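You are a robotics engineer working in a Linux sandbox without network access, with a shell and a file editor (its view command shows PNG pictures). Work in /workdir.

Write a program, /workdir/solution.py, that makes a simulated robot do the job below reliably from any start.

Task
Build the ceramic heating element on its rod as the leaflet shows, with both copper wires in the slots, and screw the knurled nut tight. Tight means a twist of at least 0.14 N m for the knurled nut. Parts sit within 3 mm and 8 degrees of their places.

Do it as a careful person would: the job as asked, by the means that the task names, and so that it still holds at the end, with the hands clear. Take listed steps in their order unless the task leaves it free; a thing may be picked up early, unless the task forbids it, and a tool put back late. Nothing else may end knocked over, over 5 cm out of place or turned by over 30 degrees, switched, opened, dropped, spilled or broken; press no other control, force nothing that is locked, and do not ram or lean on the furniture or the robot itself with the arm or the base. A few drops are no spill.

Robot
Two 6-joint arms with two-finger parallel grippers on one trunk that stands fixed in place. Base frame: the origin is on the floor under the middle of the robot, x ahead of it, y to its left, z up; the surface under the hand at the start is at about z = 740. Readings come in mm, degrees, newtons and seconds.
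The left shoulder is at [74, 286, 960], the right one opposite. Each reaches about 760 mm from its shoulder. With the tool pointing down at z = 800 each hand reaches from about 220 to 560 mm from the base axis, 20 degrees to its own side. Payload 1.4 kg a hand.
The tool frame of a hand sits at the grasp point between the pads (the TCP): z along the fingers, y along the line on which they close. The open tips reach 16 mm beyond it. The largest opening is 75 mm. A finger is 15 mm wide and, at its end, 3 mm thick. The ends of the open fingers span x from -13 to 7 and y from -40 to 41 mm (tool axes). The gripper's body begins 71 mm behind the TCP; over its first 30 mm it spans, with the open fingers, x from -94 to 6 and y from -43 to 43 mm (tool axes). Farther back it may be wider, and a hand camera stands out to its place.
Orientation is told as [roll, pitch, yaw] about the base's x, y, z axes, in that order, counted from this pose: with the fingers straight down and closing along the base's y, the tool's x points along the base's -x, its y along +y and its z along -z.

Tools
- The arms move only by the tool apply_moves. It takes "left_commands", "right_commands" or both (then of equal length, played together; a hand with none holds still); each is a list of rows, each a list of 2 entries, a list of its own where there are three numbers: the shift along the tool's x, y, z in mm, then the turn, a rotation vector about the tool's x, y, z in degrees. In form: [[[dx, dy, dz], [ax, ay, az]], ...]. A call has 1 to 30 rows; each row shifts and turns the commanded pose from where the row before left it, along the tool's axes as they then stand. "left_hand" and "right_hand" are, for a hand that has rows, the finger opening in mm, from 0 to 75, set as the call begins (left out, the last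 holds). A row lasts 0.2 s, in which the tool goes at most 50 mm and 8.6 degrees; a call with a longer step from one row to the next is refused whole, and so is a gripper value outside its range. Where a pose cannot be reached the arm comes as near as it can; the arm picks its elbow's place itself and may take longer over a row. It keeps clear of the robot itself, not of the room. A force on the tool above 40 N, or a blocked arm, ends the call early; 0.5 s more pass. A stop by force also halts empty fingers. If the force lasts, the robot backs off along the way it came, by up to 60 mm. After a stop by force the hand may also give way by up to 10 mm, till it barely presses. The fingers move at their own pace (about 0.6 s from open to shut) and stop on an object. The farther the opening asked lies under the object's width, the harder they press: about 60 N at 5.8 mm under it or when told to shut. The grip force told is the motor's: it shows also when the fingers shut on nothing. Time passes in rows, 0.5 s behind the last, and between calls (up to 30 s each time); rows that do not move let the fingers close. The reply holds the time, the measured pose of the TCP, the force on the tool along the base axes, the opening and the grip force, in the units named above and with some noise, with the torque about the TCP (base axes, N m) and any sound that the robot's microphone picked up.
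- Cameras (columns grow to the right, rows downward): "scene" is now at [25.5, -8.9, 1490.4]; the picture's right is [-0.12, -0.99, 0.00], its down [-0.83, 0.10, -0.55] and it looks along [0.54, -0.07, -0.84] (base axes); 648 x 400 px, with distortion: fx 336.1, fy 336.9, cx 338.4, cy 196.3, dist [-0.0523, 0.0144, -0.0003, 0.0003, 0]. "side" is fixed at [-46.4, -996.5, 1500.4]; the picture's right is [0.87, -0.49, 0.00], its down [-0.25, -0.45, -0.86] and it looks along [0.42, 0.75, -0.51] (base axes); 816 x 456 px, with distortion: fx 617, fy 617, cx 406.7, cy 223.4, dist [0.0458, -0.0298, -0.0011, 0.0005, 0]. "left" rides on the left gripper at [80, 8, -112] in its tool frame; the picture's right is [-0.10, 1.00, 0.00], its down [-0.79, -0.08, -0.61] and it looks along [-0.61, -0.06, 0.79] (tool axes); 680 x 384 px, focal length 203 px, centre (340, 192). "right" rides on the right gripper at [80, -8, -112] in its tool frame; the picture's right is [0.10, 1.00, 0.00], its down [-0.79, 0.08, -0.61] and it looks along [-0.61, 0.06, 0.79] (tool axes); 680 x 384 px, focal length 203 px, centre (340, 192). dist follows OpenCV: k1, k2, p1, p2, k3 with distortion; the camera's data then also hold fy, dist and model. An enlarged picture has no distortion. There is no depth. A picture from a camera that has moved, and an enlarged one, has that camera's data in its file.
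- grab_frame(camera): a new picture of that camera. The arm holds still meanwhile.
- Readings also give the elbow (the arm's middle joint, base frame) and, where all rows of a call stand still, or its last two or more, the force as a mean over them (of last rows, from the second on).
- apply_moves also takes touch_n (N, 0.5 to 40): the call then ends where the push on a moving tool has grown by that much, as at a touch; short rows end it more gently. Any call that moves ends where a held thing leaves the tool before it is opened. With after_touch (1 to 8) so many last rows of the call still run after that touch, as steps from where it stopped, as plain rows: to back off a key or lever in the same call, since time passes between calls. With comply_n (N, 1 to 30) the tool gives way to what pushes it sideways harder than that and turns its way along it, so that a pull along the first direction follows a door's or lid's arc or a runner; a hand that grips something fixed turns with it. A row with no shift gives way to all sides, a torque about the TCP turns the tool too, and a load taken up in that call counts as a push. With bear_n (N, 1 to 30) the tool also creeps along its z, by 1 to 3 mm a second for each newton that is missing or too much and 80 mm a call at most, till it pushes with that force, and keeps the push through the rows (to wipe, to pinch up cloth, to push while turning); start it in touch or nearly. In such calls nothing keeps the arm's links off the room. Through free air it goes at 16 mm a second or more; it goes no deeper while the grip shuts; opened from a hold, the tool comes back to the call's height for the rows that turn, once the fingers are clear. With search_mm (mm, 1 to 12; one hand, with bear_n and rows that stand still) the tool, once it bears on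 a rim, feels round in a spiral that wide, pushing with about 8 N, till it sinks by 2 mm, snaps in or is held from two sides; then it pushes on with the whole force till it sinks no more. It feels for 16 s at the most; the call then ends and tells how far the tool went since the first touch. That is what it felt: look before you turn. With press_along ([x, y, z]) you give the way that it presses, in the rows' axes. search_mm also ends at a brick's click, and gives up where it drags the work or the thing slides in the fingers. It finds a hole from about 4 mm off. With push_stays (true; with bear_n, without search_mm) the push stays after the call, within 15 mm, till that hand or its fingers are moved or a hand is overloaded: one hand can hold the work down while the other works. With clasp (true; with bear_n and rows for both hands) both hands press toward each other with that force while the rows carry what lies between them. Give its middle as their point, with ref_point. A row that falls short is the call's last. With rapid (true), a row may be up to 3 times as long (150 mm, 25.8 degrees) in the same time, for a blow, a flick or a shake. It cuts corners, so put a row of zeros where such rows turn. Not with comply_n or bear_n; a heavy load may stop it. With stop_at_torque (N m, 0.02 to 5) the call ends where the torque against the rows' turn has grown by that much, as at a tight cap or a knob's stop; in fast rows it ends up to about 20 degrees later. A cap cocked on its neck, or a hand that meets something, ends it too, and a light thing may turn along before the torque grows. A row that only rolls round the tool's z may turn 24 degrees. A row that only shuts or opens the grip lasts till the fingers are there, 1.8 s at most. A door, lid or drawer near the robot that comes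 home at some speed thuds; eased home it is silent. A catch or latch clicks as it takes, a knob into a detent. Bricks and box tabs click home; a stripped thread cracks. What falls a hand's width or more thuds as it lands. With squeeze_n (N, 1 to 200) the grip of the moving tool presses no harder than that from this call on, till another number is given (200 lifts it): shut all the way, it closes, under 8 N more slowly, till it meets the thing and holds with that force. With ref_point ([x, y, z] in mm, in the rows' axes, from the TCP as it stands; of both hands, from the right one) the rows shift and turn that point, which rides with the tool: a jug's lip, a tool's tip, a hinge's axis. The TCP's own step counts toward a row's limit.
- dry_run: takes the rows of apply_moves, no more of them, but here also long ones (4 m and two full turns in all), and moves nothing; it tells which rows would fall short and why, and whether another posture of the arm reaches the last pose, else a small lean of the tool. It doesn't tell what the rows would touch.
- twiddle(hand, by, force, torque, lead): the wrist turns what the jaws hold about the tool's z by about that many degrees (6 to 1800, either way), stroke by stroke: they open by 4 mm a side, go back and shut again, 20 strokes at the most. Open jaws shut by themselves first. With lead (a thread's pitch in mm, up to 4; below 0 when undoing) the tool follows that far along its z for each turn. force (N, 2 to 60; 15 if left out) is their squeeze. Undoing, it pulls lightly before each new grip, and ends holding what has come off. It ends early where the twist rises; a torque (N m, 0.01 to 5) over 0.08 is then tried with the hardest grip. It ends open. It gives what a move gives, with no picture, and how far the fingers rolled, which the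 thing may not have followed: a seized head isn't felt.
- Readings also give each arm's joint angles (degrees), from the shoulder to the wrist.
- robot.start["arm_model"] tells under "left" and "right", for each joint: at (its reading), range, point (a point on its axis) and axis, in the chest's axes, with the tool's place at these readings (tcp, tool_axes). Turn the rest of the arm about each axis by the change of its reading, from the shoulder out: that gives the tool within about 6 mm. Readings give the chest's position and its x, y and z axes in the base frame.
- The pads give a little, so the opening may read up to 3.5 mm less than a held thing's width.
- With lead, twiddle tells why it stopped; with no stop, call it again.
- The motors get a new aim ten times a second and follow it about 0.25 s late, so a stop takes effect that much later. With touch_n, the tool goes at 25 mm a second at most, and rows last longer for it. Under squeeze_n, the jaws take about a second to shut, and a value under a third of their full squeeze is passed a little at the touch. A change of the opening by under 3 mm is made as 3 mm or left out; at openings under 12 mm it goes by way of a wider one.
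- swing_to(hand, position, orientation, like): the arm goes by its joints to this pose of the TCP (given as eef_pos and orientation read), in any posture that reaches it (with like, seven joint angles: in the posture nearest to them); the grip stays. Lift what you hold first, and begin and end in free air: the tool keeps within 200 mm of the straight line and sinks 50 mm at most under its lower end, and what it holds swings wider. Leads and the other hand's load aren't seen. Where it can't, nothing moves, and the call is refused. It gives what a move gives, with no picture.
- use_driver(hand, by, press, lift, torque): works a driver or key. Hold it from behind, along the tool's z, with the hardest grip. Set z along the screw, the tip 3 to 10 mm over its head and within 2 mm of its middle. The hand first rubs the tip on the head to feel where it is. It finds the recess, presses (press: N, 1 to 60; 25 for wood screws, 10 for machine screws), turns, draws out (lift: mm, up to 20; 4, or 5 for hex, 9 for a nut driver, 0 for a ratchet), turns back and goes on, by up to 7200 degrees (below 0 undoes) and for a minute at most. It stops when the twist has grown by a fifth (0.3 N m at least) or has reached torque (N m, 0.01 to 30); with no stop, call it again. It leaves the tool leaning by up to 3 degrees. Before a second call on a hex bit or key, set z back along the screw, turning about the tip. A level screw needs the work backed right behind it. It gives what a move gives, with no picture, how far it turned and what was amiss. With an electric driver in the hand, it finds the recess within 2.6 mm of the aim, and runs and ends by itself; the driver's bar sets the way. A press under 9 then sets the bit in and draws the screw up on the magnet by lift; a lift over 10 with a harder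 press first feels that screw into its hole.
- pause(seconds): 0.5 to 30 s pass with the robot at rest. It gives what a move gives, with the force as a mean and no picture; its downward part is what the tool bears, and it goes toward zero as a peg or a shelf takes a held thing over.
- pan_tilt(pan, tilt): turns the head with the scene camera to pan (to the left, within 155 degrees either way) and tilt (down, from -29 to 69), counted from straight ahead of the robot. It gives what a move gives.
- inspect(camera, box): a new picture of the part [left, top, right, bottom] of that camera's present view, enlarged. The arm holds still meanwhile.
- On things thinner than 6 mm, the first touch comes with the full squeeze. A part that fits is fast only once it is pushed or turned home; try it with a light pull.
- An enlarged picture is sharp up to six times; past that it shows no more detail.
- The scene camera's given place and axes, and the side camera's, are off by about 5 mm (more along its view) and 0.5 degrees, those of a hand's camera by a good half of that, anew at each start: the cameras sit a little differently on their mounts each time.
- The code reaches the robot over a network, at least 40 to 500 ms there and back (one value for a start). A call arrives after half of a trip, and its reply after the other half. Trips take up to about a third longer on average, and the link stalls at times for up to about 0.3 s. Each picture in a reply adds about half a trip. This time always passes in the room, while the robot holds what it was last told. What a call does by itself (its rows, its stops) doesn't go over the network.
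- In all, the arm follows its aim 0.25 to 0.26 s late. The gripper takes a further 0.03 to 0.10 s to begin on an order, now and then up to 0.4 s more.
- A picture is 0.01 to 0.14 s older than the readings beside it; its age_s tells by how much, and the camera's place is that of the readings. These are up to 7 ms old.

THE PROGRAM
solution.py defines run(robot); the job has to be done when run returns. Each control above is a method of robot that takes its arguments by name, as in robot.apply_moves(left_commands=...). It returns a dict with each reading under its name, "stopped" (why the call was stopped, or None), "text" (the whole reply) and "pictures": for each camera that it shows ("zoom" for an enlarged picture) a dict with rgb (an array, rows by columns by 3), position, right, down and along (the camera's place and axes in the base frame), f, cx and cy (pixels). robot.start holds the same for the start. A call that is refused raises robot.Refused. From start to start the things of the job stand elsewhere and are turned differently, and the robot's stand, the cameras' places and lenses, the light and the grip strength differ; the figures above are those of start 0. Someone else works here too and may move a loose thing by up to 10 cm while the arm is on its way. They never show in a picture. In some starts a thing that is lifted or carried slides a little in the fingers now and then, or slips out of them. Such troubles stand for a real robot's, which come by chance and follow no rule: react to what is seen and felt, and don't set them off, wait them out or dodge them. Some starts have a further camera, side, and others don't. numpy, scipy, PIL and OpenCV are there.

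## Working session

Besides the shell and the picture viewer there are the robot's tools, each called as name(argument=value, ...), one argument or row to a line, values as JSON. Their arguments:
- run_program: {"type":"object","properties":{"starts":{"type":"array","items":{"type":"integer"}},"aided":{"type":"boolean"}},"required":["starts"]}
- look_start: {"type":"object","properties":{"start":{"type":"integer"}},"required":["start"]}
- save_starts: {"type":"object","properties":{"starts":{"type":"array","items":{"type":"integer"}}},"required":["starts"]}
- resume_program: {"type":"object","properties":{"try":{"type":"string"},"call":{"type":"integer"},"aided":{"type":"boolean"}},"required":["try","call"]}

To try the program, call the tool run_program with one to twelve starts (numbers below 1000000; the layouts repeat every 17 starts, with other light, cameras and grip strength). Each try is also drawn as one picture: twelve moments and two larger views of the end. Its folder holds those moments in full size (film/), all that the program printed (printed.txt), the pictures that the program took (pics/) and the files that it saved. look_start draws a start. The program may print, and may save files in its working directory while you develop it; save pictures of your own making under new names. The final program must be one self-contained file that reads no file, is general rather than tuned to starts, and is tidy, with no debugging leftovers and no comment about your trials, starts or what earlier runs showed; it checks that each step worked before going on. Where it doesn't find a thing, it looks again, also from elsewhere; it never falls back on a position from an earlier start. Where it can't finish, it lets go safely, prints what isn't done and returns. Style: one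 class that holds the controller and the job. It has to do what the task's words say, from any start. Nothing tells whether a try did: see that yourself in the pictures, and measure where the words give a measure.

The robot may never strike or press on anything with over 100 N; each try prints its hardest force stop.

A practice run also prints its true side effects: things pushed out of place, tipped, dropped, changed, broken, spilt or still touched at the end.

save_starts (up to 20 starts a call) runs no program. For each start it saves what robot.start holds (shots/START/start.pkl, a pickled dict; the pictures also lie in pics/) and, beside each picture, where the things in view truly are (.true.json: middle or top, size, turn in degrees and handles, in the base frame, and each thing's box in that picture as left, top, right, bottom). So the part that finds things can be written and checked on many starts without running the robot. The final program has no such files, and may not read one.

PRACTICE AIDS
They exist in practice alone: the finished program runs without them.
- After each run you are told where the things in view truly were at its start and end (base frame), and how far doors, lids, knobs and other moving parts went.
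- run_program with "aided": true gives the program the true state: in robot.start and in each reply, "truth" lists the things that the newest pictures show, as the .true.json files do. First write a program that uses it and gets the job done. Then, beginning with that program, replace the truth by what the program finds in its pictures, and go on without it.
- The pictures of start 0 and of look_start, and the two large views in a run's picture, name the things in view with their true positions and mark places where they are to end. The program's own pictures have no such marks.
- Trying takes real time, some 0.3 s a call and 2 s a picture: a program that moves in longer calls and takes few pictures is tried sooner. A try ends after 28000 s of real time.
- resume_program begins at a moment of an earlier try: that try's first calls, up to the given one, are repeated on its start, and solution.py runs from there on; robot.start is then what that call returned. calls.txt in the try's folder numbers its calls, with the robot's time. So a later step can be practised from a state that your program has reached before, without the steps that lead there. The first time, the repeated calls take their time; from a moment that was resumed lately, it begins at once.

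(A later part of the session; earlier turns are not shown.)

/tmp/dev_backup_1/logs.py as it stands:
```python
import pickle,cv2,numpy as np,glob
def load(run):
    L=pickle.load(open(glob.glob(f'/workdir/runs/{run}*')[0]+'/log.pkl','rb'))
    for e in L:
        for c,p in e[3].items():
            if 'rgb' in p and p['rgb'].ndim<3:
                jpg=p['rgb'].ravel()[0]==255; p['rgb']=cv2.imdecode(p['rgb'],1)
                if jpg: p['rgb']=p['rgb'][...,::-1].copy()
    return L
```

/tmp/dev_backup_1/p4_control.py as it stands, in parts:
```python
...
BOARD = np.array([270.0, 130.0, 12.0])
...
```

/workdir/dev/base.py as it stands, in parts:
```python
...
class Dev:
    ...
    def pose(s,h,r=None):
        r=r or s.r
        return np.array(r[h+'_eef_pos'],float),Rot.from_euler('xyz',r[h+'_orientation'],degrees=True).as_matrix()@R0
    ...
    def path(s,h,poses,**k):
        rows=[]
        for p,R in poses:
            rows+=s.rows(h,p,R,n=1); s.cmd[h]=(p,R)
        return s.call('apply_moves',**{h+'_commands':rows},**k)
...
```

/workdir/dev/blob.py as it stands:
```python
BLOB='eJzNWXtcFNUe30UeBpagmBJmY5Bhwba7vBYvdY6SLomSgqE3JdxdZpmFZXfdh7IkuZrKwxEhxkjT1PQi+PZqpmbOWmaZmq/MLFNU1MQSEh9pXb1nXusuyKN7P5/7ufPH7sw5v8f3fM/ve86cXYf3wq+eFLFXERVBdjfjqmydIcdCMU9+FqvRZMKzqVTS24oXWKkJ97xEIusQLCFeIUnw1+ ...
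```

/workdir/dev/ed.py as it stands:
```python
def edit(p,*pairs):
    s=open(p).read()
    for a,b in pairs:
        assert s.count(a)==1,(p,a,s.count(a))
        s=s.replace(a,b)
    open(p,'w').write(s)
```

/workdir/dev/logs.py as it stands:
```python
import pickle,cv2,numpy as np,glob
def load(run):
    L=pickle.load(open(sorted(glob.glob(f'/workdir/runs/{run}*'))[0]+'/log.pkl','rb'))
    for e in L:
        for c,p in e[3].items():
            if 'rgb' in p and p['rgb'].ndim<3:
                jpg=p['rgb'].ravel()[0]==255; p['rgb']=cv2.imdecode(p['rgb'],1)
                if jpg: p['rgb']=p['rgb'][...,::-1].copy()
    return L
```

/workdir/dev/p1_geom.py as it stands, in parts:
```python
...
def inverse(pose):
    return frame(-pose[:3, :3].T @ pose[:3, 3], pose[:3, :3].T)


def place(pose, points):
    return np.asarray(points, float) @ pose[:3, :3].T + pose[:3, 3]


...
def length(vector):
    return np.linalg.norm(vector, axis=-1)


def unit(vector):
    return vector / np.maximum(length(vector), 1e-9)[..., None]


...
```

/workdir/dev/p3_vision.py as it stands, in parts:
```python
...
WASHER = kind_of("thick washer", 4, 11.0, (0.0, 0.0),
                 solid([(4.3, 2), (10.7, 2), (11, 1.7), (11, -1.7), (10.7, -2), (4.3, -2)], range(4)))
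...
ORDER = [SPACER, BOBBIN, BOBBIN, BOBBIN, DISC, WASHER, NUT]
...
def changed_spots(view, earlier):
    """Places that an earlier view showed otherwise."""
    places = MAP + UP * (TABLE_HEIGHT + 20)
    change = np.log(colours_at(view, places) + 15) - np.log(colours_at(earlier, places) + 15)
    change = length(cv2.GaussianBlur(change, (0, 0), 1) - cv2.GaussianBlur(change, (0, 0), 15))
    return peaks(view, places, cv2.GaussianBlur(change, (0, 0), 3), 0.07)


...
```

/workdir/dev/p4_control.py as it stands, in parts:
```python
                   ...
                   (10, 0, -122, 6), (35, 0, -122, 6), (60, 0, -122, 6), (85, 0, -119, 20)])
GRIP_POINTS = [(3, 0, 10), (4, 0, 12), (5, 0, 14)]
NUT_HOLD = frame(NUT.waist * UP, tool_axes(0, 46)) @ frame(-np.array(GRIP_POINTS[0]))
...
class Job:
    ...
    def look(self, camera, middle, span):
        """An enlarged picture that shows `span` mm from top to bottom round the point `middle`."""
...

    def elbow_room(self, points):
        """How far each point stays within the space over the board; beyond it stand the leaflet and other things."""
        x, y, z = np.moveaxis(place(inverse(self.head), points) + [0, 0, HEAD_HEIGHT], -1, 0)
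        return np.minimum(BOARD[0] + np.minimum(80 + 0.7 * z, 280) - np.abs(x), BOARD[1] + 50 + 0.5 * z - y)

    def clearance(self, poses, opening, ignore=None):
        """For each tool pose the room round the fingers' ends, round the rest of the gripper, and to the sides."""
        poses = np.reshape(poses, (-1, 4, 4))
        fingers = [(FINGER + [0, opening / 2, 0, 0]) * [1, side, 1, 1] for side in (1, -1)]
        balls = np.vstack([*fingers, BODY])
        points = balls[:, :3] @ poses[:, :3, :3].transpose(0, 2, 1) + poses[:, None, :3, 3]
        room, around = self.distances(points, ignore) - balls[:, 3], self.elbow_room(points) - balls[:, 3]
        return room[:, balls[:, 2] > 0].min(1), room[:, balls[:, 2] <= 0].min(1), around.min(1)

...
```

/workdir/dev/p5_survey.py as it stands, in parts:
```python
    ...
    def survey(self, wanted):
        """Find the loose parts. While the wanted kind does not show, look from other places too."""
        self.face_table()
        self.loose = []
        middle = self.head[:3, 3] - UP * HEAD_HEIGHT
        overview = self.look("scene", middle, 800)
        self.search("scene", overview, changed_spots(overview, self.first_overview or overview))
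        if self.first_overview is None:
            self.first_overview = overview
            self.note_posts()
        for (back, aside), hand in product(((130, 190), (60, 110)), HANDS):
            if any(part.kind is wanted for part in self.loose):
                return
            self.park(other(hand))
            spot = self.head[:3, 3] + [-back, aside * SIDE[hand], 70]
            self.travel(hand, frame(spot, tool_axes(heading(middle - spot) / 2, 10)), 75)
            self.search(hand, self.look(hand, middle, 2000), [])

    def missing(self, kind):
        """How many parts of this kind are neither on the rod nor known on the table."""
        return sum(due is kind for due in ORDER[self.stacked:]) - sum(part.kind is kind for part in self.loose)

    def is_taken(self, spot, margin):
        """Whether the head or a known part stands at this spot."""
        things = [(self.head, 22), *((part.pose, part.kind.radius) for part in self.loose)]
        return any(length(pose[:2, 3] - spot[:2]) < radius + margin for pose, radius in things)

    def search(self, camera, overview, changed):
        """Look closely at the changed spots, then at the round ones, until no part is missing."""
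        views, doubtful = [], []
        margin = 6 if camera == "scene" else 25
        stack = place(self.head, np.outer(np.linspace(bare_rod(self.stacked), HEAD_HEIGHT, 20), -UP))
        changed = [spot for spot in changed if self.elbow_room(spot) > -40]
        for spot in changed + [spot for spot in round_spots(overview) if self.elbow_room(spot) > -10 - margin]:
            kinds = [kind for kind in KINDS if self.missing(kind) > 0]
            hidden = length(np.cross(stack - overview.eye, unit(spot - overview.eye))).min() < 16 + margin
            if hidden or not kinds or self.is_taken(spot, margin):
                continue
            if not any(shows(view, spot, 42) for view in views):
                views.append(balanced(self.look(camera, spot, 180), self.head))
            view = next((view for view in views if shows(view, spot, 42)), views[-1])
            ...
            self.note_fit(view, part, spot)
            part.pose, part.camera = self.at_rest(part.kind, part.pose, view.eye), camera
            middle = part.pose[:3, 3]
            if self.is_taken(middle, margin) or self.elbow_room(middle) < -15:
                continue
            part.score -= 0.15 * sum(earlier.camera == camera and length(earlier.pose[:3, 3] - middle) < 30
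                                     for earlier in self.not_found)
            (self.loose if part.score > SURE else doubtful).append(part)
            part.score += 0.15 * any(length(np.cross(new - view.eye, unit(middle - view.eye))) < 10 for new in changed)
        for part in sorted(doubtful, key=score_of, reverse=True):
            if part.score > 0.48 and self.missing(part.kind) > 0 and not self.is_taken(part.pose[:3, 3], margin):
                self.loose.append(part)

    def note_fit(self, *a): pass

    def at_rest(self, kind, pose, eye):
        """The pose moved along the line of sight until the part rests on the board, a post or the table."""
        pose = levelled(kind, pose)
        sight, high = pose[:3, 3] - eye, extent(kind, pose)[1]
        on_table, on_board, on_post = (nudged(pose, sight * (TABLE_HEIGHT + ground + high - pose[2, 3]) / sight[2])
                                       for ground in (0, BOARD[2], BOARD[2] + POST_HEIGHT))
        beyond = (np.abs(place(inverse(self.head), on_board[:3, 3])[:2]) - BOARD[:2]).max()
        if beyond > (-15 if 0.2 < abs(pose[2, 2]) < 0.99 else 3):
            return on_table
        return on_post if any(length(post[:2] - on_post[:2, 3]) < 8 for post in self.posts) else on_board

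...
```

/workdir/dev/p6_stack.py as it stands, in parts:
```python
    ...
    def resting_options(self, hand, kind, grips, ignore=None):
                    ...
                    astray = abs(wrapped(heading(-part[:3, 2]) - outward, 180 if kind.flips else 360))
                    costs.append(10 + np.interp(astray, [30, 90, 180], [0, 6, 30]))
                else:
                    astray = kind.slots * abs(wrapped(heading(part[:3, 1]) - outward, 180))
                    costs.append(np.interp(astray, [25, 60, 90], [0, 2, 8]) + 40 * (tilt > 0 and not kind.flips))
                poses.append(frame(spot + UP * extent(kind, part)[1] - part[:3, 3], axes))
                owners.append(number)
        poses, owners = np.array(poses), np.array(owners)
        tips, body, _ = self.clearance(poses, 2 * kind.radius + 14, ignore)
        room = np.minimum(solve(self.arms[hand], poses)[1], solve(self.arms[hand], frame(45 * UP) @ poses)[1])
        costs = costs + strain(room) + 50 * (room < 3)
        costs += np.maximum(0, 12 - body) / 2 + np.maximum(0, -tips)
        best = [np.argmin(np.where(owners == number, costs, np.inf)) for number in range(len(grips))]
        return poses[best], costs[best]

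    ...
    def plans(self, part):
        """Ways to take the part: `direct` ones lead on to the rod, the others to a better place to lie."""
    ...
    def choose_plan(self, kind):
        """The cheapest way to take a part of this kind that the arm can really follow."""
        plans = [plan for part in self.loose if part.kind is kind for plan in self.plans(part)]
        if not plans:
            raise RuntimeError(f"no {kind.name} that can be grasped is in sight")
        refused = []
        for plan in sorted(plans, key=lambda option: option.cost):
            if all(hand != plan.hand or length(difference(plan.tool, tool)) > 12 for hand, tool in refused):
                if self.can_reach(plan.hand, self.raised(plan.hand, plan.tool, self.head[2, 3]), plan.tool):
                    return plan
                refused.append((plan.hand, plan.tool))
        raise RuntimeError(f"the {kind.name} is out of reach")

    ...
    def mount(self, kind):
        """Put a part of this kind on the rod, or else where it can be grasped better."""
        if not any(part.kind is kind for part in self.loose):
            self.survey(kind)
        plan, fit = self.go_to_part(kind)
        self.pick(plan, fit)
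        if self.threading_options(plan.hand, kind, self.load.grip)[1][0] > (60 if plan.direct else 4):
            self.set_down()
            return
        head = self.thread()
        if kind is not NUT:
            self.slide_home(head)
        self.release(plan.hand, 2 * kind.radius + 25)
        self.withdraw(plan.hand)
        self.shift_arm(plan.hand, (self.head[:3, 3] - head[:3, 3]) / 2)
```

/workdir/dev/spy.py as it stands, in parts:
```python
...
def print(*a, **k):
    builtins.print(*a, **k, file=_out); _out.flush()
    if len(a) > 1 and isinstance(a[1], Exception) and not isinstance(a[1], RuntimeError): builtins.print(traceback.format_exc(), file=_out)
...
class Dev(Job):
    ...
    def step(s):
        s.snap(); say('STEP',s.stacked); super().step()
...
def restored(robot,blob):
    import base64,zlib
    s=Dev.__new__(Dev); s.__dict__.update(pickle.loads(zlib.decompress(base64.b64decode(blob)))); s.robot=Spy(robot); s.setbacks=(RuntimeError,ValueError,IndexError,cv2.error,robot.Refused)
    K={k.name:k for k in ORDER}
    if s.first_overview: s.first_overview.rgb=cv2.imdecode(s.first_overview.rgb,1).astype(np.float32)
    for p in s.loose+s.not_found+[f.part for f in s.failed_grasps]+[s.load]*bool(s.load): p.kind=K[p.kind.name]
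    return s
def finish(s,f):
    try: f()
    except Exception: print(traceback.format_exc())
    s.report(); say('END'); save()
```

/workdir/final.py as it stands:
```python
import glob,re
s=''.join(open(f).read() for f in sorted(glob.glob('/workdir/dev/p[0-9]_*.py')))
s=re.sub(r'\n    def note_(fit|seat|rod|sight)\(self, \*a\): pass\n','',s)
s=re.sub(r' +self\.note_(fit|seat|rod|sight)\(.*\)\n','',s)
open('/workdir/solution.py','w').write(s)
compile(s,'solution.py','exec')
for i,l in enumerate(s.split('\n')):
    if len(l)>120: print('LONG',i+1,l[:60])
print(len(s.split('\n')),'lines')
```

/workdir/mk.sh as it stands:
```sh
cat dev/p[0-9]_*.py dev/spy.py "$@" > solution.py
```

```bash
cd /workdir && cat ev.sh; ls runs | tail -15; grep -nE "found|SURVEY|STEP|Setback|PLAN" runs/028_start222/out.txt | awk -F'[][ ]' '{print}' | tail -60 | cut -c1-170
```

```text
for d in /workdir/runs/$1*; do echo "=== $(basename $d)"; grep -E "${2:-Setback|REGRASP|ENTER.*False|!!|Trace|Error|built|Not done|Stopped}" $d/out.txt | sed 's/  */ /g' | cut -c1-${3:-150} | uniq -c | head -${4:-24}; done
027_start216
027_start217
027_start218
027_start219
027_start220
028_start208
028_start216
028_start222
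028_start223
028_start224
028_start228
028_start229
028_start230
028_start232
028_start236
368:Setback: the thick washer is not where it was
370:[615 873s] STEP 5
371:[623 873s]   found thick washer 0.43 [ 464. -125.  765.] tilt 45 [(467, -116, 760, -91, 45)]
372:[624 873s]   found thick washer 0.51 [675. -69. 766.] tilt 48 [(467, -116, 760, -91, 45)]
373:[624 873s]   found thick washer 0.4 [ 666. -155.  758.] tilt 49 [(467, -116, 760, -91, 45)]
374:[625 873s]   found thick washer 0.45 [703. -58. 751.] tilt 88 [(467, -116, 760, -91, 45)]
375:[626 873s]   found thick washer 0.5 [703. 214. 756.] tilt 83 [(467, -116, 760, -91, 45)]
376:[626 873s]   found thick washer 0.41 [683. 172. 756.] tilt 48 [(467, -116, 760, -91, 45)]
377:[626 873s]   found thick washer 0.42 [ 676. -185.  744.] tilt 49 [(467, -116, 760, -91, 45)]
378:[626 873s]   found knurled nut 0.79 [ 507. -173.  762.] tilt 1 [(509, -163, 759, -168, 0)]
379:[626 873s]   found thick washer 0.41 [696. 114. 758.] tilt 53 [(467, -116, 760, -91, 45)]
380:[628 873s]   found thick washer 0.41 [702. -58. 783.] tilt 89 [(467, -116, 760, -91, 45)]
381:[628 873s]   found thick washer 0.51 [666. -68. 777.] tilt 48 [(467, -116, 760, -91, 45)]
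382:[628 873s]   found thick washer 0.43 [ 700. -131.  776.] tilt 93 [(467, -116, 760, -91, 45)]
383:[629 873s]   found thick washer 0.41 [ 655. -177.  769.] tilt 49 [(467, -116, 760, -91, 45)]
384:[630 873s]   found thick washer 0.44 [661.  77. 775.] tilt 49 [(467, -116, 760, -91, 45)]
385:[630 873s]   found thick washer 0.43 [662.  77. 774.] tilt 49 [(467, -116, 760, -91, 45)]
386:[631 873s]   found thick washer 0.47 [ 685. -129.  767.] tilt 92 [(467, -116, 760, -91, 45)]
387:[631 873s]   found thick washer 0.46 [ 665. -113.  776.] tilt 48 [(467, -116, 760, -91, 45)]
388:[631 873s] SURVEY [(' nut', 509, -174, 759), ('sher', 707, 215, 751)]
389:[632 873s] PLAN thick washer [707. 215. 751.] left REGRASP yaw -49 lean 42 cost 38.6 [ 5.  0. 14.] 1.3
391:Setback: the thick washer is not where it was
393:[640 903s] STEP 5
394:[648 903s]   found thick washer 0.43 [ 464. -125.  765.] tilt 45 [(467, -116, 760, -91, 45)]
395:[649 903s]   found thick washer 0.48 [ 670. -197.  770.] tilt 85 [(467, -116, 760, -91, 45)]
396:[650 903s]   found thick washer 0.46 [ 690. -114.  748.] tilt 48 [(467, -116, 760, -91, 45)]
397:[651 903s]   found thick washer 0.41 [685. 112. 770.] tilt 54 [(467, -116, 760, -91, 45)]
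398:[651 903s]   found thick washer 0.42 [ 677. -183.  743.] tilt 49 [(467, -116, 760, -91, 45)]
399:[652 903s]   found thick washer 0.4 [ 742. -204.  767.] tilt 85 [(467, -116, 760, -91, 45)]
400:[652 903s]   found knurled nut 0.75 [ 507. -173.  762.] tilt 4 [(509, -163, 759, -168, 0)]
401:[652 903s]   found thick washer 0.41 [696. 114. 758.] tilt 53 [(467, -116, 760, -91, 45)]
402:[655 903s]   found thick washer 0.41 [697. -58. 779.] tilt 89 [(467, -116, 760, -91, 45)]
403:[655 903s]   found thick washer 0.51 [681. -89. 759.] tilt 48 [(467, -116, 760, -91, 45)]
404:[655 903s]   found thick washer 0.45 [ 663. -113.  778.] tilt 48 [(467, -116, 760, -91, 45)]
405:[655 903s]   found thick washer 0.53 [675. 205. 787.] tilt 83 [(467, -116, 760, -91, 45)]
406:[655 903s]   found thick washer 0.5 [ 661. -195.  780.] tilt 85 [(467, -116, 760, -91, 45)]
407:[657 903s]   found thick washer 0.41 [ 667. -156.  756.] tilt 49 [(467, -116, 760, -91, 45)]
408:[657 903s]   found thick washer 0.4 [ 665. -183.  757.] tilt 49 [(467, -116, 760, -91, 45)]
409:[657 903s] SURVEY [(' nut', 509, -174, 759), ('sher', 687, -203, 751)]
410:[658 903s] PLAN thick washer [ 687. -203.  751.] right REGRASP yaw 39 lean 34 cost 36.8 [ 5. -0. 14.] 1.1
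412:Setback: the thick washer is not where it was
414:[666 935s] STEP 5
415:[673 935s]   found thick washer 0.43 [ 464. -125.  766.] tilt 45 [(467, -116, 760, -91, 45)]
416:[675 935s]   found thick washer 0.5 [675. -71. 767.] tilt 48 [(467, -116, 760, -91, 45)]
417:[675 935s]   found thick washer 0.4 [ 666. -154.  758.] tilt 49 [(467, -116, 760, -91, 45)]
418:[676 935s]   found thick washer 0.47 [694. -72. 745.] tilt 48 [(467, -116, 760, -91, 45)]
419:[677 935s]   found thick washer 0.41 [695. 204. 744.] tilt 48 [(467, -116, 760, -91, 45)]
420:[677 935s]   found thick washer 0.42 [674.  82. 762.] tilt 49 [(467, -116, 760, -91, 45)]
421:[677 935s]   found thick washer 0.41 [694. 202. 774.] tilt 84 [(467, -116, 760, -91, 45)]
422:[677 935s]   found thick washer 0.51 [ 685. -202.  752.] tilt 85 [(467, -116, 760, -91, 45)]
423:[678 935s]   found knurled nut 0.8 [ 507. -173.  762.] tilt 1 [(509, -163, 759, -168, 0)]
424:[678 935s]   found thick washer 0.41 [696. 114. 758.] tilt 53 [(467, -116, 760, -91, 45)]
425:[679 935s]   found thick washer 0.5 [666. -70. 777.] tilt 48 [(467, -116, 760, -91, 45)]
426:[681 935s]   found thick washer 0.44 [ 686. -130.  766.] tilt 93 [(467, -116, 760, -91, 45)]
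427:[681 935s]   found thick washer 0.4 [ 656. -165.  768.] tilt 49 [(467, -116, 760, -91, 45)]
428:[682 935s]   found thick washer 0.53 [668. 195. 780.] tilt 131 [(467, -116, 760, -91, 45)]
429:[683 935s]   found thick washer 0.41 [ 697. -131.  776.] tilt 93 [(467, -116, 760, -91, 45)]
430:[683 935s]   found thick washer 0.42 [706.   7. 768.] tilt 91 [(467, -116, 760, -91, 45)]
431:[683 935s] SURVEY [(' nut', 509, -174, 759), ('sher', 680, -8, 750)]
432:Setback: no thick washer that can be grasped is in sight
```

```bash
cd /workdir && tar czf bak/run028.tgz dev/p*.py && cat dev/ed.py && python3 - <<'E'
import sys; sys.path.insert(0,'dev')
from ed import edit
edit('dev/p5_survey.py',
('''        self.search("scene", overview, changed_spots(overview, self.first_overview or overview))
''','''        leads = self.search("scene", overview, changed_spots(overview, self.first_overview or overview))
'''),
('''            if any(part.kind is wanted for part in self.loose):
                return
''','''            if self.known(wanted):
                return
'''),
('''            self.search(hand, self.look(hand, middle, 2000), [])
''','''            leads += self.search(hand, self.look(hand, middle, 2000), [])
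        if not self.known(wanted):
            self.adopt(sorted((part for part in leads if part.kind is wanted), key=score_of)[-1:], 0.3)

    def known(self, kind):
        return [part for part in self.loose if part.kind is kind]
'''),
('''sum(due is kind for due in ORDER[self.stacked:]) - sum(part.kind is kind for part in self.loose)''','''sum(due is kind for due in ORDER[self.stacked:]) - len(self.known(kind))'''),
('''        """Look closely at the changed spots, then at the round ones, until no part is missing."""
''','''        """Look closely at the changed spots, then at the round ones, until no part is missing.

        Gives the fits that were too poor to count.
        """
'''),
('''            part.score += 0.15 * any(length(np.cross(new - view.eye, unit(middle - view.eye))) < 10 for new in changed)
        for part in sorted(doubtful, key=score_of, reverse=True):
            if part.score > 0.48 and self.missing(part.kind) > 0 and not self.is_taken(part.pose[:3, 3], margin):
                self.loose.append(part)
''','''            if any(length(np.cross(new - view.eye, unit(middle - view.eye))) < 10 for new in changed):
                part.score += 0.15
            elif self.beyond_board(middle) > 0:
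                part.score -= 0.12
        for part in sorted(doubtful, key=score_of, reverse=True):
            if part.score > 0.48 and self.missing(part.kind) > 0 and not self.is_taken(part.pose[:3, 3], margin):
                self.loose.append(part)
        return [part for part in doubtful if not self.is_taken(part.pose[:3, 3], margin)]
'''),
('''            self.adopt(sorted((part for part in leads if part.kind is wanted), key=score_of)[-1:], 0.3)
''','''            self.loose += sorted((part for part in leads if part.kind is wanted and part.score > 0.3), key=score_of)[-1:]
'''),
('''        beyond = (np.abs(place(inverse(self.head), on_board[:3, 3])[:2]) - BOARD[:2]).max()
        if beyond > (''','''        if self.beyond_board(on_board[:3, 3]) > ('''),
('''    def at_rest(self''','''    def beyond_board(self, point):
        return (np.abs(place(inverse(self.head), point)[:2]) - BOARD[:2]).max()

    def at_rest(self'''),
)
edit('dev/p5_survey.py',
('''            self.loose += sorted((part for part in leads if part.kind is wanted and part.score > 0.3), key=score_of)[-1:]
''','''            self.loose += sorted((part for part in leads if part.kind is wanted), key=score_of)[-1:]
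'''),
('''for part in doubtful if not self.is_taken''','''for part in doubtful if part.score > 0.3 and not self.is_taken'''),
('''Gives the fits that were too poor to count.''','''Gives the leads: fits that are too poor to count while there may be better ones.'''))
edit('dev/p6_stack.py',
('''[plan for part in self.loose if part.kind is kind for plan in self.plans(part)]''','''[plan for part in self.known(kind) for plan in self.plans(part)]'''),
('''        if not any(part.kind is kind for part in self.loose):
''','''        if not self.known(kind):
'''),
('''        tips, body, _ = self.clearance(poses, 2 * kind.radius + 14, ignore)
''','''        tips, body, around = self.clearance(poses, 2 * kind.radius + 14, ignore)
'''),
('''np.maximum(0, 12 - body) / 2 + np.maximum(0, -tips)
''','''np.maximum(0, 12 - body) / 2 + np.maximum(0, -tips) + np.maximum(0, 20 - around) / 5
'''))
edit('dev/p4_control.py',
('''(5, 0, 14)]''','''(4, 0, 14.5)]'''),
('''    def elbow_room(self, points):''','''    def elbow_room(self, points, aside=80):'''),
('''np.minimum(80 + 0.7 * z, 280)''','''np.minimum(aside + 0.7 * z, 280)'''),
('''self.elbow_room(points) - balls[:, 3]''','''self.elbow_room(points, 50) - balls[:, 3]'''))
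E
python3 final.py; cat dev/t11.py; ls shots | head -50 | tr '\n' ' '
```

```text
def edit(p,*pairs):
    s=open(p).read()
    for a,b in pairs:
        assert s.count(a)==1,(p,a,s.count(a))
        s=s.replace(a,b)
    open(p,'w').write(s)
1553 lines
import sys,time; sys.path.insert(0,'dev')
from lib import *
import json
AX={}
for n in (17,26,27,28,32,33):
    pass
class T(Job):
    def can_reach(s,*a): return True
from fake import Fake
LAY={17:0,26:9,27:10,28:11,32:15,33:16}
for n in range(17):
    st=pickle.load(open(f'shots/{n}/start.pkl','rb')); K={k.name:k for k in KINDS}
    src=[k for k,v in LAY.items() if v==n]
    if src:
        s=T(Fake(src[0])); s.park=lambda h:0; s.find_head(); s.survey(SPACER)
    else:
        s=T(Record(start=st)); tr={}
        for c in ('scene','left','right','side'):
            try: J=json.load(open(f'shots/{n}/pics/000_{c}.true.json'))
            except Exception: continue
            for t in (J if isinstance(J,list) else J.get('things',[])): tr[(t['name'],tuple(t['centre']))]=t
        y0=[t['centre'][1]+{'end disc':210,'thick washer':110,'element head':0}[t['name']] for t in tr.values() if t['name'] in('end disc','thick washer','element head')][0]
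        s.head=frame([520,y0,914],turn([0,0,-90])); s.loose=[Record(kind=K[t['name']],pose=frame(t['centre'],turn([0,0,t['yaw']]))) for t in tr.values() if t['name'] in K]
        s.posts=[p.pose[:3,3] for p in s.loose if p.kind in(DISC,WASHER)] if 0 else [np.array([550,y0-210,767.]),np.array([460,y0-110,763.])]
    print(n,end=': '); t0=time.time()
    for k in ORDER:
        try:
            p=s.choose_plan(k); print(k.name[-4:],p.hand[0],'' if p.direct else 'REGRASP',round(heading(p.tool[:3,2])),round(angle(p.tool[:3,2],-UP)),'c%.1f'%p.cost,end=' | ')
            s.loose=[q for q in s.loose if q is not p.part]
        except RuntimeError as e: print('**',e,len([q for q in s.loose if q.kind is k]),end=' | ')
        s.stacked+=1
    print(round(time.time()-t0))
0 1 10 100 101 102 103 104 105 106 107 108 109 11 110 111 112 113 114 115 116 117 118 119 12 120 121 122 123 124 125 126 127 128 129 13 130 131 132 133 134 135 136 137 138 139 14 15 16 2 
```

View /workdir/start0/pics/000_side.png

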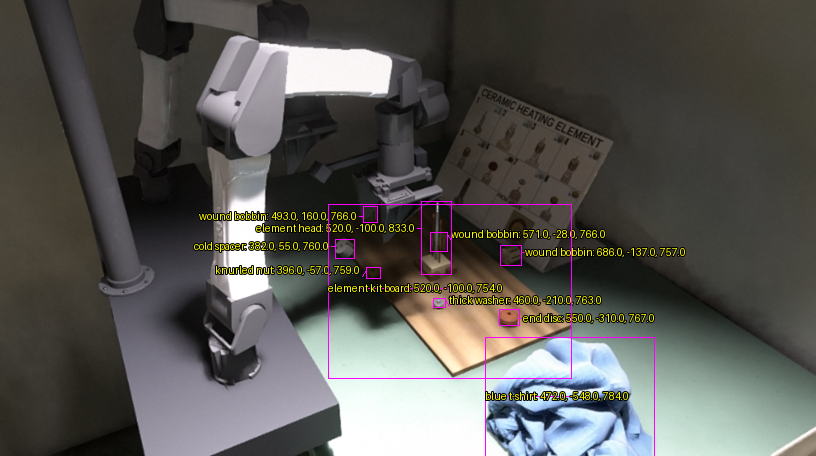

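```bash
cd /workdir && python3 - <<'E'
import json,glob
for n in range(17):
    tr={}
    for f in glob.glob(f'shots/{n}/pics/000_*.true.json'):
        J=json.load(open(f))
        for t in (J if isinstance(J,list) else J.get('things',[])): tr[(t['name'],tuple(t['centre']))]=t
    print(n,[(k[0][-4:],*map(int,k[1])) for k in tr if k[0][-4:] in('bbin','acer',' nut','head','hirt')])
E
cat dev/t26.py; cat dev/lib.py
```

```text
0 [('acer', 382, 55, 760), ('bbin', 493, 160, 766), ('bbin', 571, -28, 766), ('bbin', 686, -137, 757), (' nut', 396, -57, 759), ('head', 520, -100, 833), ('hirt', 472, -548, 784)]
1 [('acer', 503, 117, 763), ('bbin', 411, 176, 766), ('bbin', 479, 189, 766), ('bbin', 569, -74, 766), (' nut', 509, -163, 759), ('hirt', 472, -448, 784), ('head', 520, 0, 833), ('hirt', 381, -802, 769), ('hirt', 387, -798, 749)]
2 [('acer', 513, 13, 763), ('bbin', 608, -222, 766), ('bbin', 471, 128, 766), ('bbin', 625, -94, 766), (' nut', 394, -264, 759), ('head', 520, -100, 833), ('hirt', 472, -548, 784)]
3 [('acer', 624, -198, 763), ('bbin', 472, 154, 766), ('bbin', 408, 180, 766), ('bbin', 525, 188, 766), (' nut', 372, -66, 747), ('hirt', 472, -448, 784), ('hirt', 381, -802, 769), ('hirt', 387, -798, 749)]
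4 [('acer', 569, -308, 751), ('bbin', 573, -81, 766), ('bbin', 461, 229, 766), ('bbin', 584, 214, 766), (' nut', 370, -33, 747), ('hirt', 472, -448, 784), ('head', 520, 0, 833), ('hirt', 381, -802, 769), ('hirt', 387, -798, 749)]
5 [('acer', 567, -76, 763), ('bbin', 467, 259, 766), ('bbin', 535, 290, 754), ('bbin', 620, 64, 766), (' nut', 505, -90, 759), ('hirt', 472, -448, 784), ('hirt', 381, -802, 769), ('hirt', 387, -798, 749)]
6 [('acer', 409, 85, 763), ('bbin', 391, 189, 766), ('bbin', 511, 291, 754), ('bbin', 597, 18, 766), (' nut', 420, -261, 759), ('head', 520, 0, 833), ('hirt', 472, -448, 784)]
7 [('acer', 630, 21, 763), ('bbin', 638, -77, 766), ('bbin', 430, 197, 766), ('bbin', 539, 85, 766), (' nut', 402, -158, 759), ('head', 520, 0, 833), ('hirt', 472, -448, 784)]
8 [('acer', 631, 189, 763), ('bbin', 552, 241, 766), ('bbin', 540, 125, 766), ('bbin', 447, 208, 766), (' nut', 400, 37, 759), ('hirt', 472, -447, 784), ('hirt', 381, -802, 769), ('hirt', 387, -798, 749)]
9 [('acer', 415, 204, 763), ('bbin', 639, 39, 766), ('bbin', 401, 139, 766), ('bbin', 622, -62, 766), (' nut', 466, -231, 749), ('hirt', 472, -398, 784), ('head', 520, 50, 833), ('hirt', 381, -752, 769), ('hirt', 387, -748, 749)]
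10 [('acer', 493, 83, 763), ('bbin', 515, 283, 761), ('bbin', 485, 183, 766), ('bbin', 619, 214, 766), (' nut', 436, 20, 759), ('head', 520, 0, 833), ('hirt', 472, -448, 784)]
11 [('acer', 567, -207, 763), ('bbin', 453, 157, 766), ('bbin', 376, 120, 761), ('bbin', 634, 117, 766), (' nut', 391, -80, 759), ('hirt', 472, -498, 784), ('head', 520, -50, 833)]
12 [('acer', 612, -145, 763), ('bbin', 523, 342, 766), ('bbin', 414, 196, 766), ('bbin', 510, 410, 754), (' nut', 445, -136, 759), ('hirt', 472, -348, 784), ('head', 520, 100, 833)]
13 [('acer', 539, 53, 763), ('bbin', 508, 248, 754), ('bbin', 415, 189, 766), ('bbin', 639, -60, 766), (' nut', 505, -177, 759), ('hirt', 472, -498, 784), ('head', 520, -50, 833)]
14 [('acer', 582, 95, 763), ('bbin', 632, 46, 766), ('bbin', 465, 260, 766), ('bbin', 560, 293, 754), (' nut', 361, -113, 747), ('head', 520, 0, 833), ('hirt', 472, -448, 784)]
15 [('acer', 635, 111, 763), ('bbin', 627, -75, 766), ('bbin', 474, 232, 766), ('bbin', 477, 336, 760), (' nut', 425, -3, 759), ('head', 520, 50, 833), ('hirt', 472, -398, 784)]
16 [('acer', 659, 27, 759), ('bbin', 554, 206, 766), ('bbin', 399, 154, 766), ('bbin', 468, 249, 754), (' nut', 496, -330, 752), ('hirt', 472, -498, 784), ('hirt', 381, -852, 769), ('hirt', 387, -848, 749)]
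import sys,time; sys.path.insert(0,'dev')
from fake import *
class T(Job):
    def park(s,h): pass
    def travel(s,*a): raise RuntimeError('missing')
    def note_fit(s,view,part,spot):
        if V: print('    ',part.kind.name,spot,round(part.score,2),round(stain(view,part.kind,part.pose),2),round(angle(part.pose[:3,2],UP)))
        s.pics.append(part)
V=len(sys.argv)>1
for n in map(int,sys.argv[1:]) if V else STARTS:
    f=Fake(n); s=T(f); s.pics=[]; t=time.time()
    s.find_head()
    try: s.survey(SPACER)
    except RuntimeError as e: print(e)
    y0=[t for t in f.truth if t['name']=='end disc'][0]['centre'][1]+210
    print(n,'head',s.head[:3,3]-[520,y0,914],round(heading(s.head[:3,0]),1),'pics',f.n,'fits',len(s.pics),round(time.time()-t,1),'s')
    for t in sorted(f.truth,key=lambda t:t['name']):
        K=[k for k in KINDS if k.name==t['name']]
        if not K: continue
        P=[p for p in s.loose if p.kind is K[0] and length(p.pose[:3,3]-t['centre'])<30]
        if not P: print('   MISSING',t['name'],t['centre'],t['tilt']); continue
        p=P[0]; print('  ',t['name'][-6:],(p.pose[:3,3]-t['centre']).round(),round(p.score,2),'tilt',round(angle(p.pose[:3,2],UP)),t['tilt'],'yaw',round(wrapped(heading(p.pose[:3,0])-t['yaw'],180)) if K[0].slots else '',end=';')
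    print('false',[(p.kind.name[-4:],round(float(p.score),2)) for p in s.pics if p.score>.38 and min(length(p.pose[:3,3]-t['centre']) for t in f.truth if t['name']==p.kind.name)>25])
import sys; sys.path.insert(0,'/workdir/dev'); sys.path.insert(0,'/workdir')
from logs import *; from mos import mosaic
import glob as _g
exec(compile(''.join(open(_f).read() for _f in sorted(_g.glob('/workdir/dev/p[0-9]_*.py'))),'/workdir/solution.py','exec'))
np.set_printoptions(precision=2,suppress=True,linewidth=220)
def overlay(view, *mp):
    im = (255 * (view.rgb[..., ::-1] / view.rgb.max()) ** .7).astype(np.uint8).copy()
    for m, pose in mp:
        for q in outline(view, m, pose)[1]: cv2.circle(im, tuple(np.round(q * 16).astype(int)), 10, (0, 255, 0), -1, cv2.LINE_AA, 4)
    return im[::-1, ::-1].copy() if view.axes[1, 2] > 0 else im
def tool_at(L,i,h):
    r=[e[2] for e in L[:i+1] if h+'_eef_pos' in e[2]][-1]
    return frame(r[h+'_eef_pos'],Rotation.from_euler('xyz',r[h+'_orientation'],degrees=True).as_matrix()@np.diag([-1,1,-1.]))
def true_at(L,i,name):
    for e in L[i::-1]:
        T=[t for t in e[2].get('truth',[]) if t['name']==name]
        if T: return T
def replay(L):
    """commanded poses after each call"""
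    s=L[0][2]; chest=frame(s['chest position'],np.array(s['chest axes']).T)
    arms={h:arm_of(s['arm_model'][h],chest) for h in ('left','right')}
    aim={h:tool_at(L,0,h) for h in arms}; out=[]
    for i,e in enumerate(L):
        rows={}
        for h in arms:
            if e[0]=='apply_moves' and h+'_commands' in e[1]:
                rows[h]=[]
                for d,w in e[1][h+'_commands']: aim[h]=aim[h]@frame(d,turn(w)); rows[h].append(aim[h])
                if e[2]['stopped']: aim[h]=tool_at(L,i,h)
        out.append(rows)
    return arms,out
```

```bash
cd /workdir && python3 - <<'E'
import sys; sys.path.insert(0,'dev')
from ed import edit
edit('dev/p5_survey.py',
('''            elif self.beyond_board(middle) > 0:
                part.score -= 0.12
''','''            elif part.kind is WASHER and self.beyond_board(middle) > 0:
                part.score -= 0.12  # off the wood, any grey edge may pass for it
'''))
E
ls runs/028_start222/state_* | tr '\n' ' '; cat blob.py; ls dev/e*.py | tail -3; cat $(ls -t dev/e[0-9]*.py | head -1); (timeout 560 python3 dev/t11.py 2>&1 | cut -c1-220)
```

```text
runs/028_start222/state_0028.pkl runs/028_start222/state_0061.pkl runs/028_start222/state_0116.pkl runs/028_start222/state_0145.pkl runs/028_start222/state_0191.pkl runs/028_start222/state_0228.pkl runs/028_start222/state_0261.pkl runs/028_start222/state_0306.pkl runs/028_start222/state_0334.pkl runs/028_start222/state_0366.pkl runs/028_start222/state_0402.pkl runs/028_start222/state_0448.pkl runs/028_start222/state_0476.pkl runs/028_start222/state_0502.pkl runs/028_start222/state_0527.pkl runs/028_start222/state_0551.pkl runs/028_start222/state_0576.pkl runs/028_start222/state_0615.pkl runs/028_start222/state_0640.pkl runs/028_start222/state_0666.pkl import sys,base64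,zlib
open('/workdir/dev/blob.py','w').write('BLOB=%r\n'%base64.b64encode(zlib.compress(open(sys.argv[1],'rb').read())).decode())
dev/e8.py
dev/e9.py
dev/ed.py
def run(robot):
    s=Dev(Spy(robot))
    try:
        for h in HANDS: s.park(h)
        first=True
        for h in ('left',):
          for x,y in ((323,-34),(323,100),(323,250),(380,-34),(380,150),(430,0)):
            line=[]
            for yaw in range(-90,61,15):
              for lean in (12,46):
                T=frame([x,y,750],tool_axes(yaw,lean)); P=[s.aim[h],nudged(T,UP*100),T]
                rows=[[(inverse(a)@b)[:3,3].tolist(),turn_of(inverse(a)@b).tolist()] for a,b in zip(P,P[1:])]
                r=s.call('dry_run',**{h+'_commands':rows})
                if first or (x,y,yaw,lean) in ((323,-34,-45,46),(323,-34,0,46),(430,0,-45,46),(323,250,0,46)): print(x,y,yaw,lean,{k:v for k,v in r.items() if k not in('truth',)}); first=False
                j,room=solve(s.arms[h],T); line.append((yaw,lean,round(room[0]),r['text']))
            pickle.dump(line,open(f'dry_{x}_{y}.pkl','wb'))
    except Exception: print(traceback.format_exc())
    save()
Traceback (most recent call last):
  File "/workdir/dev/t11.py", line 15, in <module>
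    s=T(Fake(src[0])); s.park=lambda h:0; s.find_head(); s.survey(SPACER)
  File "/workdir/solution.py", line 697, in __init__
    self.setbacks = (RuntimeError, ValueError, IndexError, cv2.error, robot.Refused)
                                                                      ^^^^^^^^^^^^^
AttributeError: 'Fake' object has no attribute 'Refused'
```

```bash
cd /workdir && echo "Fake.Refused=KeyError" >> dev/fake.py && sed -i 's/Record(start=st)/Record(start=st,Refused=KeyError)/' dev/t11.py && tail -3 dev/fake.py && (timeout 560 python3 dev/t11.py 2>&1 | cut -c1-220); cat > dev/e30.py <<'E'
def run(robot):
    s=restored(robot,BLOB)
    def go():
        for _ in range(6):
            if s.stacked>5: break
            s.step()
    finish(s,go)
E
python3 blob.py runs/028_start222/state_0476.pkl; sh mk.sh dev/blob.py dev/e30.py
```

```text
        return dict(pictures={'zoom':dict(s.p,rgb=im,f=s.F*k,cx=(s.c[0]-b[0])*k,cy=(s.c[1]-b[1])*k)})
OLD=(17,18,26,27,28,32,33,22); STARTS=OLD+(0,16,36,37,38,40,41,42,46,47)
Fake.Refused=KeyError
0: acer l  -92 34 c5.7 | bbin r  29 46 c0.0 | bbin l  -45 46 c0.2 | bbin r REGRASP 21 42 c15.1 | disc r  -1 46 c0.0 | sher r  19 46 c1.0 |  nut r  60 46 c0.5 | 6
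1: acer l  -94 46 c0.4 | bbin l  -19 46 c0.0 | bbin r  42 46 c0.2 | bbin l  63 46 c0.2 | disc r  -20 46 c0.0 | sher r  1 46 c1.0 |  nut r  -61 46 c0.5 | 6
2: acer r  53 46 c0.0 | bbin r  20 46 c0.0 | bbin r  46 46 c0.0 | bbin r  -22 42 c5.4 | disc r  -67 46 c0.0 | sher r  13 46 c1.0 |  nut r  -36 46 c0.5 | 5
3: acer r  -44 42 c2.5 | bbin l  -61 46 c0.0 | bbin l  -44 46 c0.0 | bbin l  58 46 c0.0 | disc r  -2 46 c0.0 | sher l  -58 46 c1.0 |  nut l  10 46 c0.5 | 6
4: acer r  -79 34 c6.7 | bbin l  -27 46 c0.5 | bbin l  68 46 c0.6 | bbin r  59 50 c1.2 | disc r  -2 46 c0.0 | sher l  -76 46 c1.0 |  nut l  19 46 c0.5 | 5
5: acer r  30 46 c1.7 | bbin l  -12 46 c0.3 | bbin l  1 42 c1.1 | bbin l REGRASP 0 0 c7.0 | disc r  4 46 c0.0 | sher l  -4 46 c1.0 |  nut r  25 46 c0.5 | 10
6: acer l  -20 46 c0.0 | bbin r  56 46 c0.0 | bbin l  -64 46 c2.5 | bbin l REGRASP 0 0 c7.2 | disc r  -68 46 c0.0 | sher l  -22 46 c1.0 |  nut r  -6 46 c0.5 | 10
7: acer l  -56 46 c0.8 | bbin r  -3 46 c0.0 | bbin l  -40 46 c0.4 | bbin l  6 46 c2.9 | disc r  4 46 c0.0 | sher l  -58 46 c1.0 |  nut l  -83 46 c0.5 | 6
8: acer l  -59 46 c2.0 | bbin l  53 46 c0.0 | bbin l  -25 46 c0.3 | bbin l  40 42 c0.5 | disc r  -8 46 c0.0 | sher r  103 46 c1.0 |  nut l  -110 46 c0.5 | 4
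9: acer l  -80 46 c0.0 | bbin r  17 46 c0.0 | bbin r  34 46 c0.0 | bbin r  42 50 c6.6 | disc r  -20 46 c0.0 | sher r  -29 46 c1.0 |  nut r  -74 24 c1.3 | 6
10: acer l  -104 46 c0.5 | bbin l  -57 46 c0.4 | bbin l  15 46 c0.0 | bbin l REGRASP 0 0 c7.4 | disc r  34 46 c0.0 | sher l  -15 46 c1.0 |  nut l  0 46 c0.5 | 14
11: acer r  52 42 c1.4 | bbin r  61 46 c0.0 | bbin l  24 46 c0.7 | bbin r  101 42 c1.3 | disc r  4 46 c0.0 | sher r  -41 46 c1.0 |  nut r  3 46 c0.5 | 5
12: acer r  -44 46 c2.5 | bbin l  71 46 c0.0 | bbin l  32 46 c0.0 | bbin l  92 46 c4.2 | disc l  -28 46 c0.0 | sher r  -18 46 c1.0 |  nut l  -79 46 c0.5 | 5
13: acer l  27 46 c0.3 | bbin r  96 46 c0.7 | bbin l  29 46 c6.6 | bbin r REGRASP 35 42 c7.0 | disc r  -13 46 c0.0 | sher r  31 46 c1.0 |  nut r  -33 46 c0.5 | 8
14: acer l  -33 46 c0.0 | bbin l  -18 46 c0.0 | bbin l  66 46 c0.0 | bbin l REGRASP 0 0 c8.2 | disc r  -2 46 c0.0 | sher l  -10 46 c1.0 |  nut l  -12 46 c0.5 | 9
15: acer l  -24 46 c0.0 | bbin l  39 46 c0.0 | bbin r  15 46 c0.0 | bbin l  5 42 c5.1 | disc r  27 46 c0.0 | sher r  6 46 c1.0 |  nut r  15 46 c0.5 | 5
16: acer l REGRASP -20 46 c7.9 | bbin l  -43 46 c0.0 | bbin l  -24 46 c1.6 | bbin l REGRASP 0 0 c8.6 | disc r  -2 46 c0.0 | sher r  73 46 c1.0 |  nut r  -29 12 c10.5 | 14
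```

resume_program(
  try="028_start222",
  call=476,
  aided=true,
)

```text
start 222: the program ran to its end; ended at 931 s after 190 calls; force stops 0; side effects: ce bobbin1 was dropped, not set down; ce bobbin0 was dropped, not set down; ce spacer was dropped, not set down; picture: runs/029_start222/film.png
truly, at the start (base frame, mm): cold spacer middle [503.0, 117.0, 763.0], turned 6.0 degrees; wound bobbin middle [411.0, 176.0, 766.0], turned 101.0 degrees; wound bobbin middle [479.0, 189.0, 766.0], turned 7.0 degrees; wound bobbin middle [569.0, -74.0, 766.0], turned -65.0 degrees; end disc middle [550.0, -210.0, 767.0], turned -90.0 degrees; thick washer middle [460.0, -110.0, 763.0], turned -90.0 degrees; knurled nut middle [509.0, -163.0, 759.0], turned -168.0 degrees; blue t-shirt middle [472.0, -448.0, 784.0], its own corners (two of the hem, then the upper outer ends) [[378.0, -456.0, 743.0], [482.0, -429.0, 742.0], [391.0, -576.0, 752.0], [403.0, -388.0, 741.0]], the middle of its top edge [582.0, -479.0, 744.0], 12% lying open; element head middle [520.0, 0.0, 833.0], turned -90.0 degrees; element kit board middle [520.0, 0.0, 754.0], turned -90.0 degrees; folded blue t-shirt middle [381.0, -802.0, 769.0], turned -89.0 degrees; folded blue t-shirt middle [387.0, -798.0, 749.0], turned -91.0 degrees
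truly, at the end (base frame, mm): cold spacer middle [521.0, -1.0, 789.0], turned 92.0 degrees; wound bobbin middle [520.0, 0.0, 814.0], turned 90.0 degrees; wound bobbin middle [520.0, -1.0, 870.0], turned 89.0 degrees; wound bobbin middle [520.0, -1.0, 842.0], turned -91.0 degrees; end disc middle [520.0, -1.0, 890.0], turned -4.0 degrees; thick washer middle [520.0, 0.0, 898.0], turned -23.0 degrees; knurled nut middle [509.0, -163.0, 759.0], turned -168.0 degrees; blue t-shirt middle [472.0, -447.0, 781.0], its own corners (two of the hem, then the upper outer ends) [[378.0, -456.0, 743.0], [482.0, -428.0, 742.0], [392.0, -577.0, 752.0], [402.0, -388.0, 741.0]], the middle of its top edge [582.0, -480.0, 744.0], 12% lying open
```

```bash
cd /workdir && sh ev.sh 029 "Setback|SURVEY|PLAN|SEAT|sight|SET D|ENTER" 170 60
```

```text
=== 029_start222
      1 [29 731s] SURVEY [(' nut', 509, -174, 759), ('sher', 610, -222, 763)]
      1 [30 731s] PLAN thick washer [ 610. -222. 763.] right REGRASP yaw 32 lean 46 cost 10.1 [ 4. 0. 12.] 3.8
      1 [33 751s] sight r washer 30 sc 0.31 ag 0.27 [ 1.9 -24.2 37.5 6.2 -8.9 -6.2] grip [ 17. -17.6 15.7] gap 43.2 [(467, -116, 760, -91, 45)]
      1 Setback: the thick washer is not where it was
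      1 [38 758s] SEAT thick washer -0.02 off 26.7 [ 12.4 21.2 10.5 5.6 -13.8 1. ] [(467, -116, 760, -91, 45)] [(520, 0, 833, -90, 0)]
      1 [69 772s] SURVEY [(' nut', 509, -174, 759), ('sher', 564, -139, 763)]
      1 [70 772s] PLAN thick washer [ 564. -139. 763.] right REGRASP yaw 30 lean 46 cost 10.5 [ 4. 0. 12.] 3.4
      1 [73 793s] sight r washer 30 sc 0.30 ag 0.23 [-23.7 5.1 39.3 4.5 -9.4 3.8] grip [23.5 17.1 6. ] gap 43.5 [(467, -116, 760, -91, 45)]
      1 Setback: the thick washer is not where it was
      1 [78 800s] SEAT thick washer -0.03 off 28.1 [ 12.5 22.9 10.6 8.6 -13.6 0.9] [(467, -116, 760, -91, 45)] [(520, 0, 833, -90, 0)]
      1 [109 814s] SURVEY [(' nut', 509, -174, 759), ('sher', 590, -185, 763)]
      1 [110 814s] PLAN thick washer [ 590. -185. 763.] right REGRASP yaw 30 lean 46 cost 10.0 [ 4. 0. 12.] 3.9
      1 [113 836s] sight r washer 30 sc 0.21 ag 0.25 [-12.1 -17.2 37.7 5.2 -8.2 -3.3] grip [23. -5.5 9.6] gap 43.2 [(467, -116, 760, -91, 45)]
      1 Setback: the thick washer is not where it was
      1 [118 843s] SEAT thick washer -0.04 off 27.8 [ 12.6 22.4 10.5 5.8 -13.6 1. ] [(467, -116, 760, -91, 45)] [(520, 0, 833, -90, 0)]
      1 [160 873s] SURVEY [(' nut', 509, -174, 759), ('sher', 441, -119, 762)]
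      1 [161 873s] PLAN thick washer [ 441. -119. 762.] right direct yaw 0 lean 0 cost 0.5 [ 3. 0. 10.] 2.3
      1 [163 890s] sight r washer 30 sc 0.67 ag 0.60 [14.8 -4.8 9. -0. -0.8 -0.5] grip [-6.9 1.2 55.7] gap 42.9 [(467, -116, 760, -91, 45)]
      1 [167 899s] sight r washer 8 sc 0.66 ag 0.65 [ 2.1 -1.2 1.6 0.4 0.3 -0.2] grip [ 1.6 -0.4 34.1] gap 42.9 [(467, -116, 760, -91, 45)]
      1 [170 903s] sight r washer 8 sc 0.62 ag 0.60 [ 1.2 0.5 0.5 0. 0. -0. ] grip [1.9 0.8 9.3] gap 42.9 [(467, -116, 760, -91, 45)]
      1 [173 907s] sight r washer 8 sc 0.43 ag 0.44 [ 0.6 -0.2 0.4 -0.6 -0.2 0.5] grip [1.4 0.9 8.9] gap 19.5 [(463, -118, 807, -86, 45)]
      1 [175 911s] sight r washer 8 sc 0.52 ag 0.52 [ 0. -0. 0. -0.3 -0.2 0. ] grip [1.3 0.9 8.9] gap 19.5 [(519, -5, 952, -16, 4)]
      1 [179 916s] sight r washer 8 sc 0.61 ag 0.50 [ 0.3 -0.6 0. -0.6 -0.4 0.1] grip [1.3 0.2 8.9] gap 19.5 [(516, 0, 925, -22, 2)]
      1 [184 922s] sight r washer 8 sc 0.65 ag 0.55 [ 0.1 -0.3 -0. -0.3 -0.1 0. ] grip [ 1.3 -0.1 8.9] gap 19.5 [(520, -1, 914, -24, 1)]
      1 [186 924s] sight r washer 8 sc 0.63 ag 0.45 [-0. 0.1 -0. 0.1 0.1 -0. ] grip [ 1.3 -0. 8.9] gap 19.5 [(520, -1, 906, -24, 2)]
      1 [186 924s] ENTER thick washer True [ -1.1 1.8 -10.4]
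      1 [190 931s] SEAT thick washer 0.56 off 4.7 [ 2.9 2.8 2.3 -0.8 -2.7 0.1] [(520, 0, 898, -23, 0)] [(520, 0, 833, -90, 0)]
```

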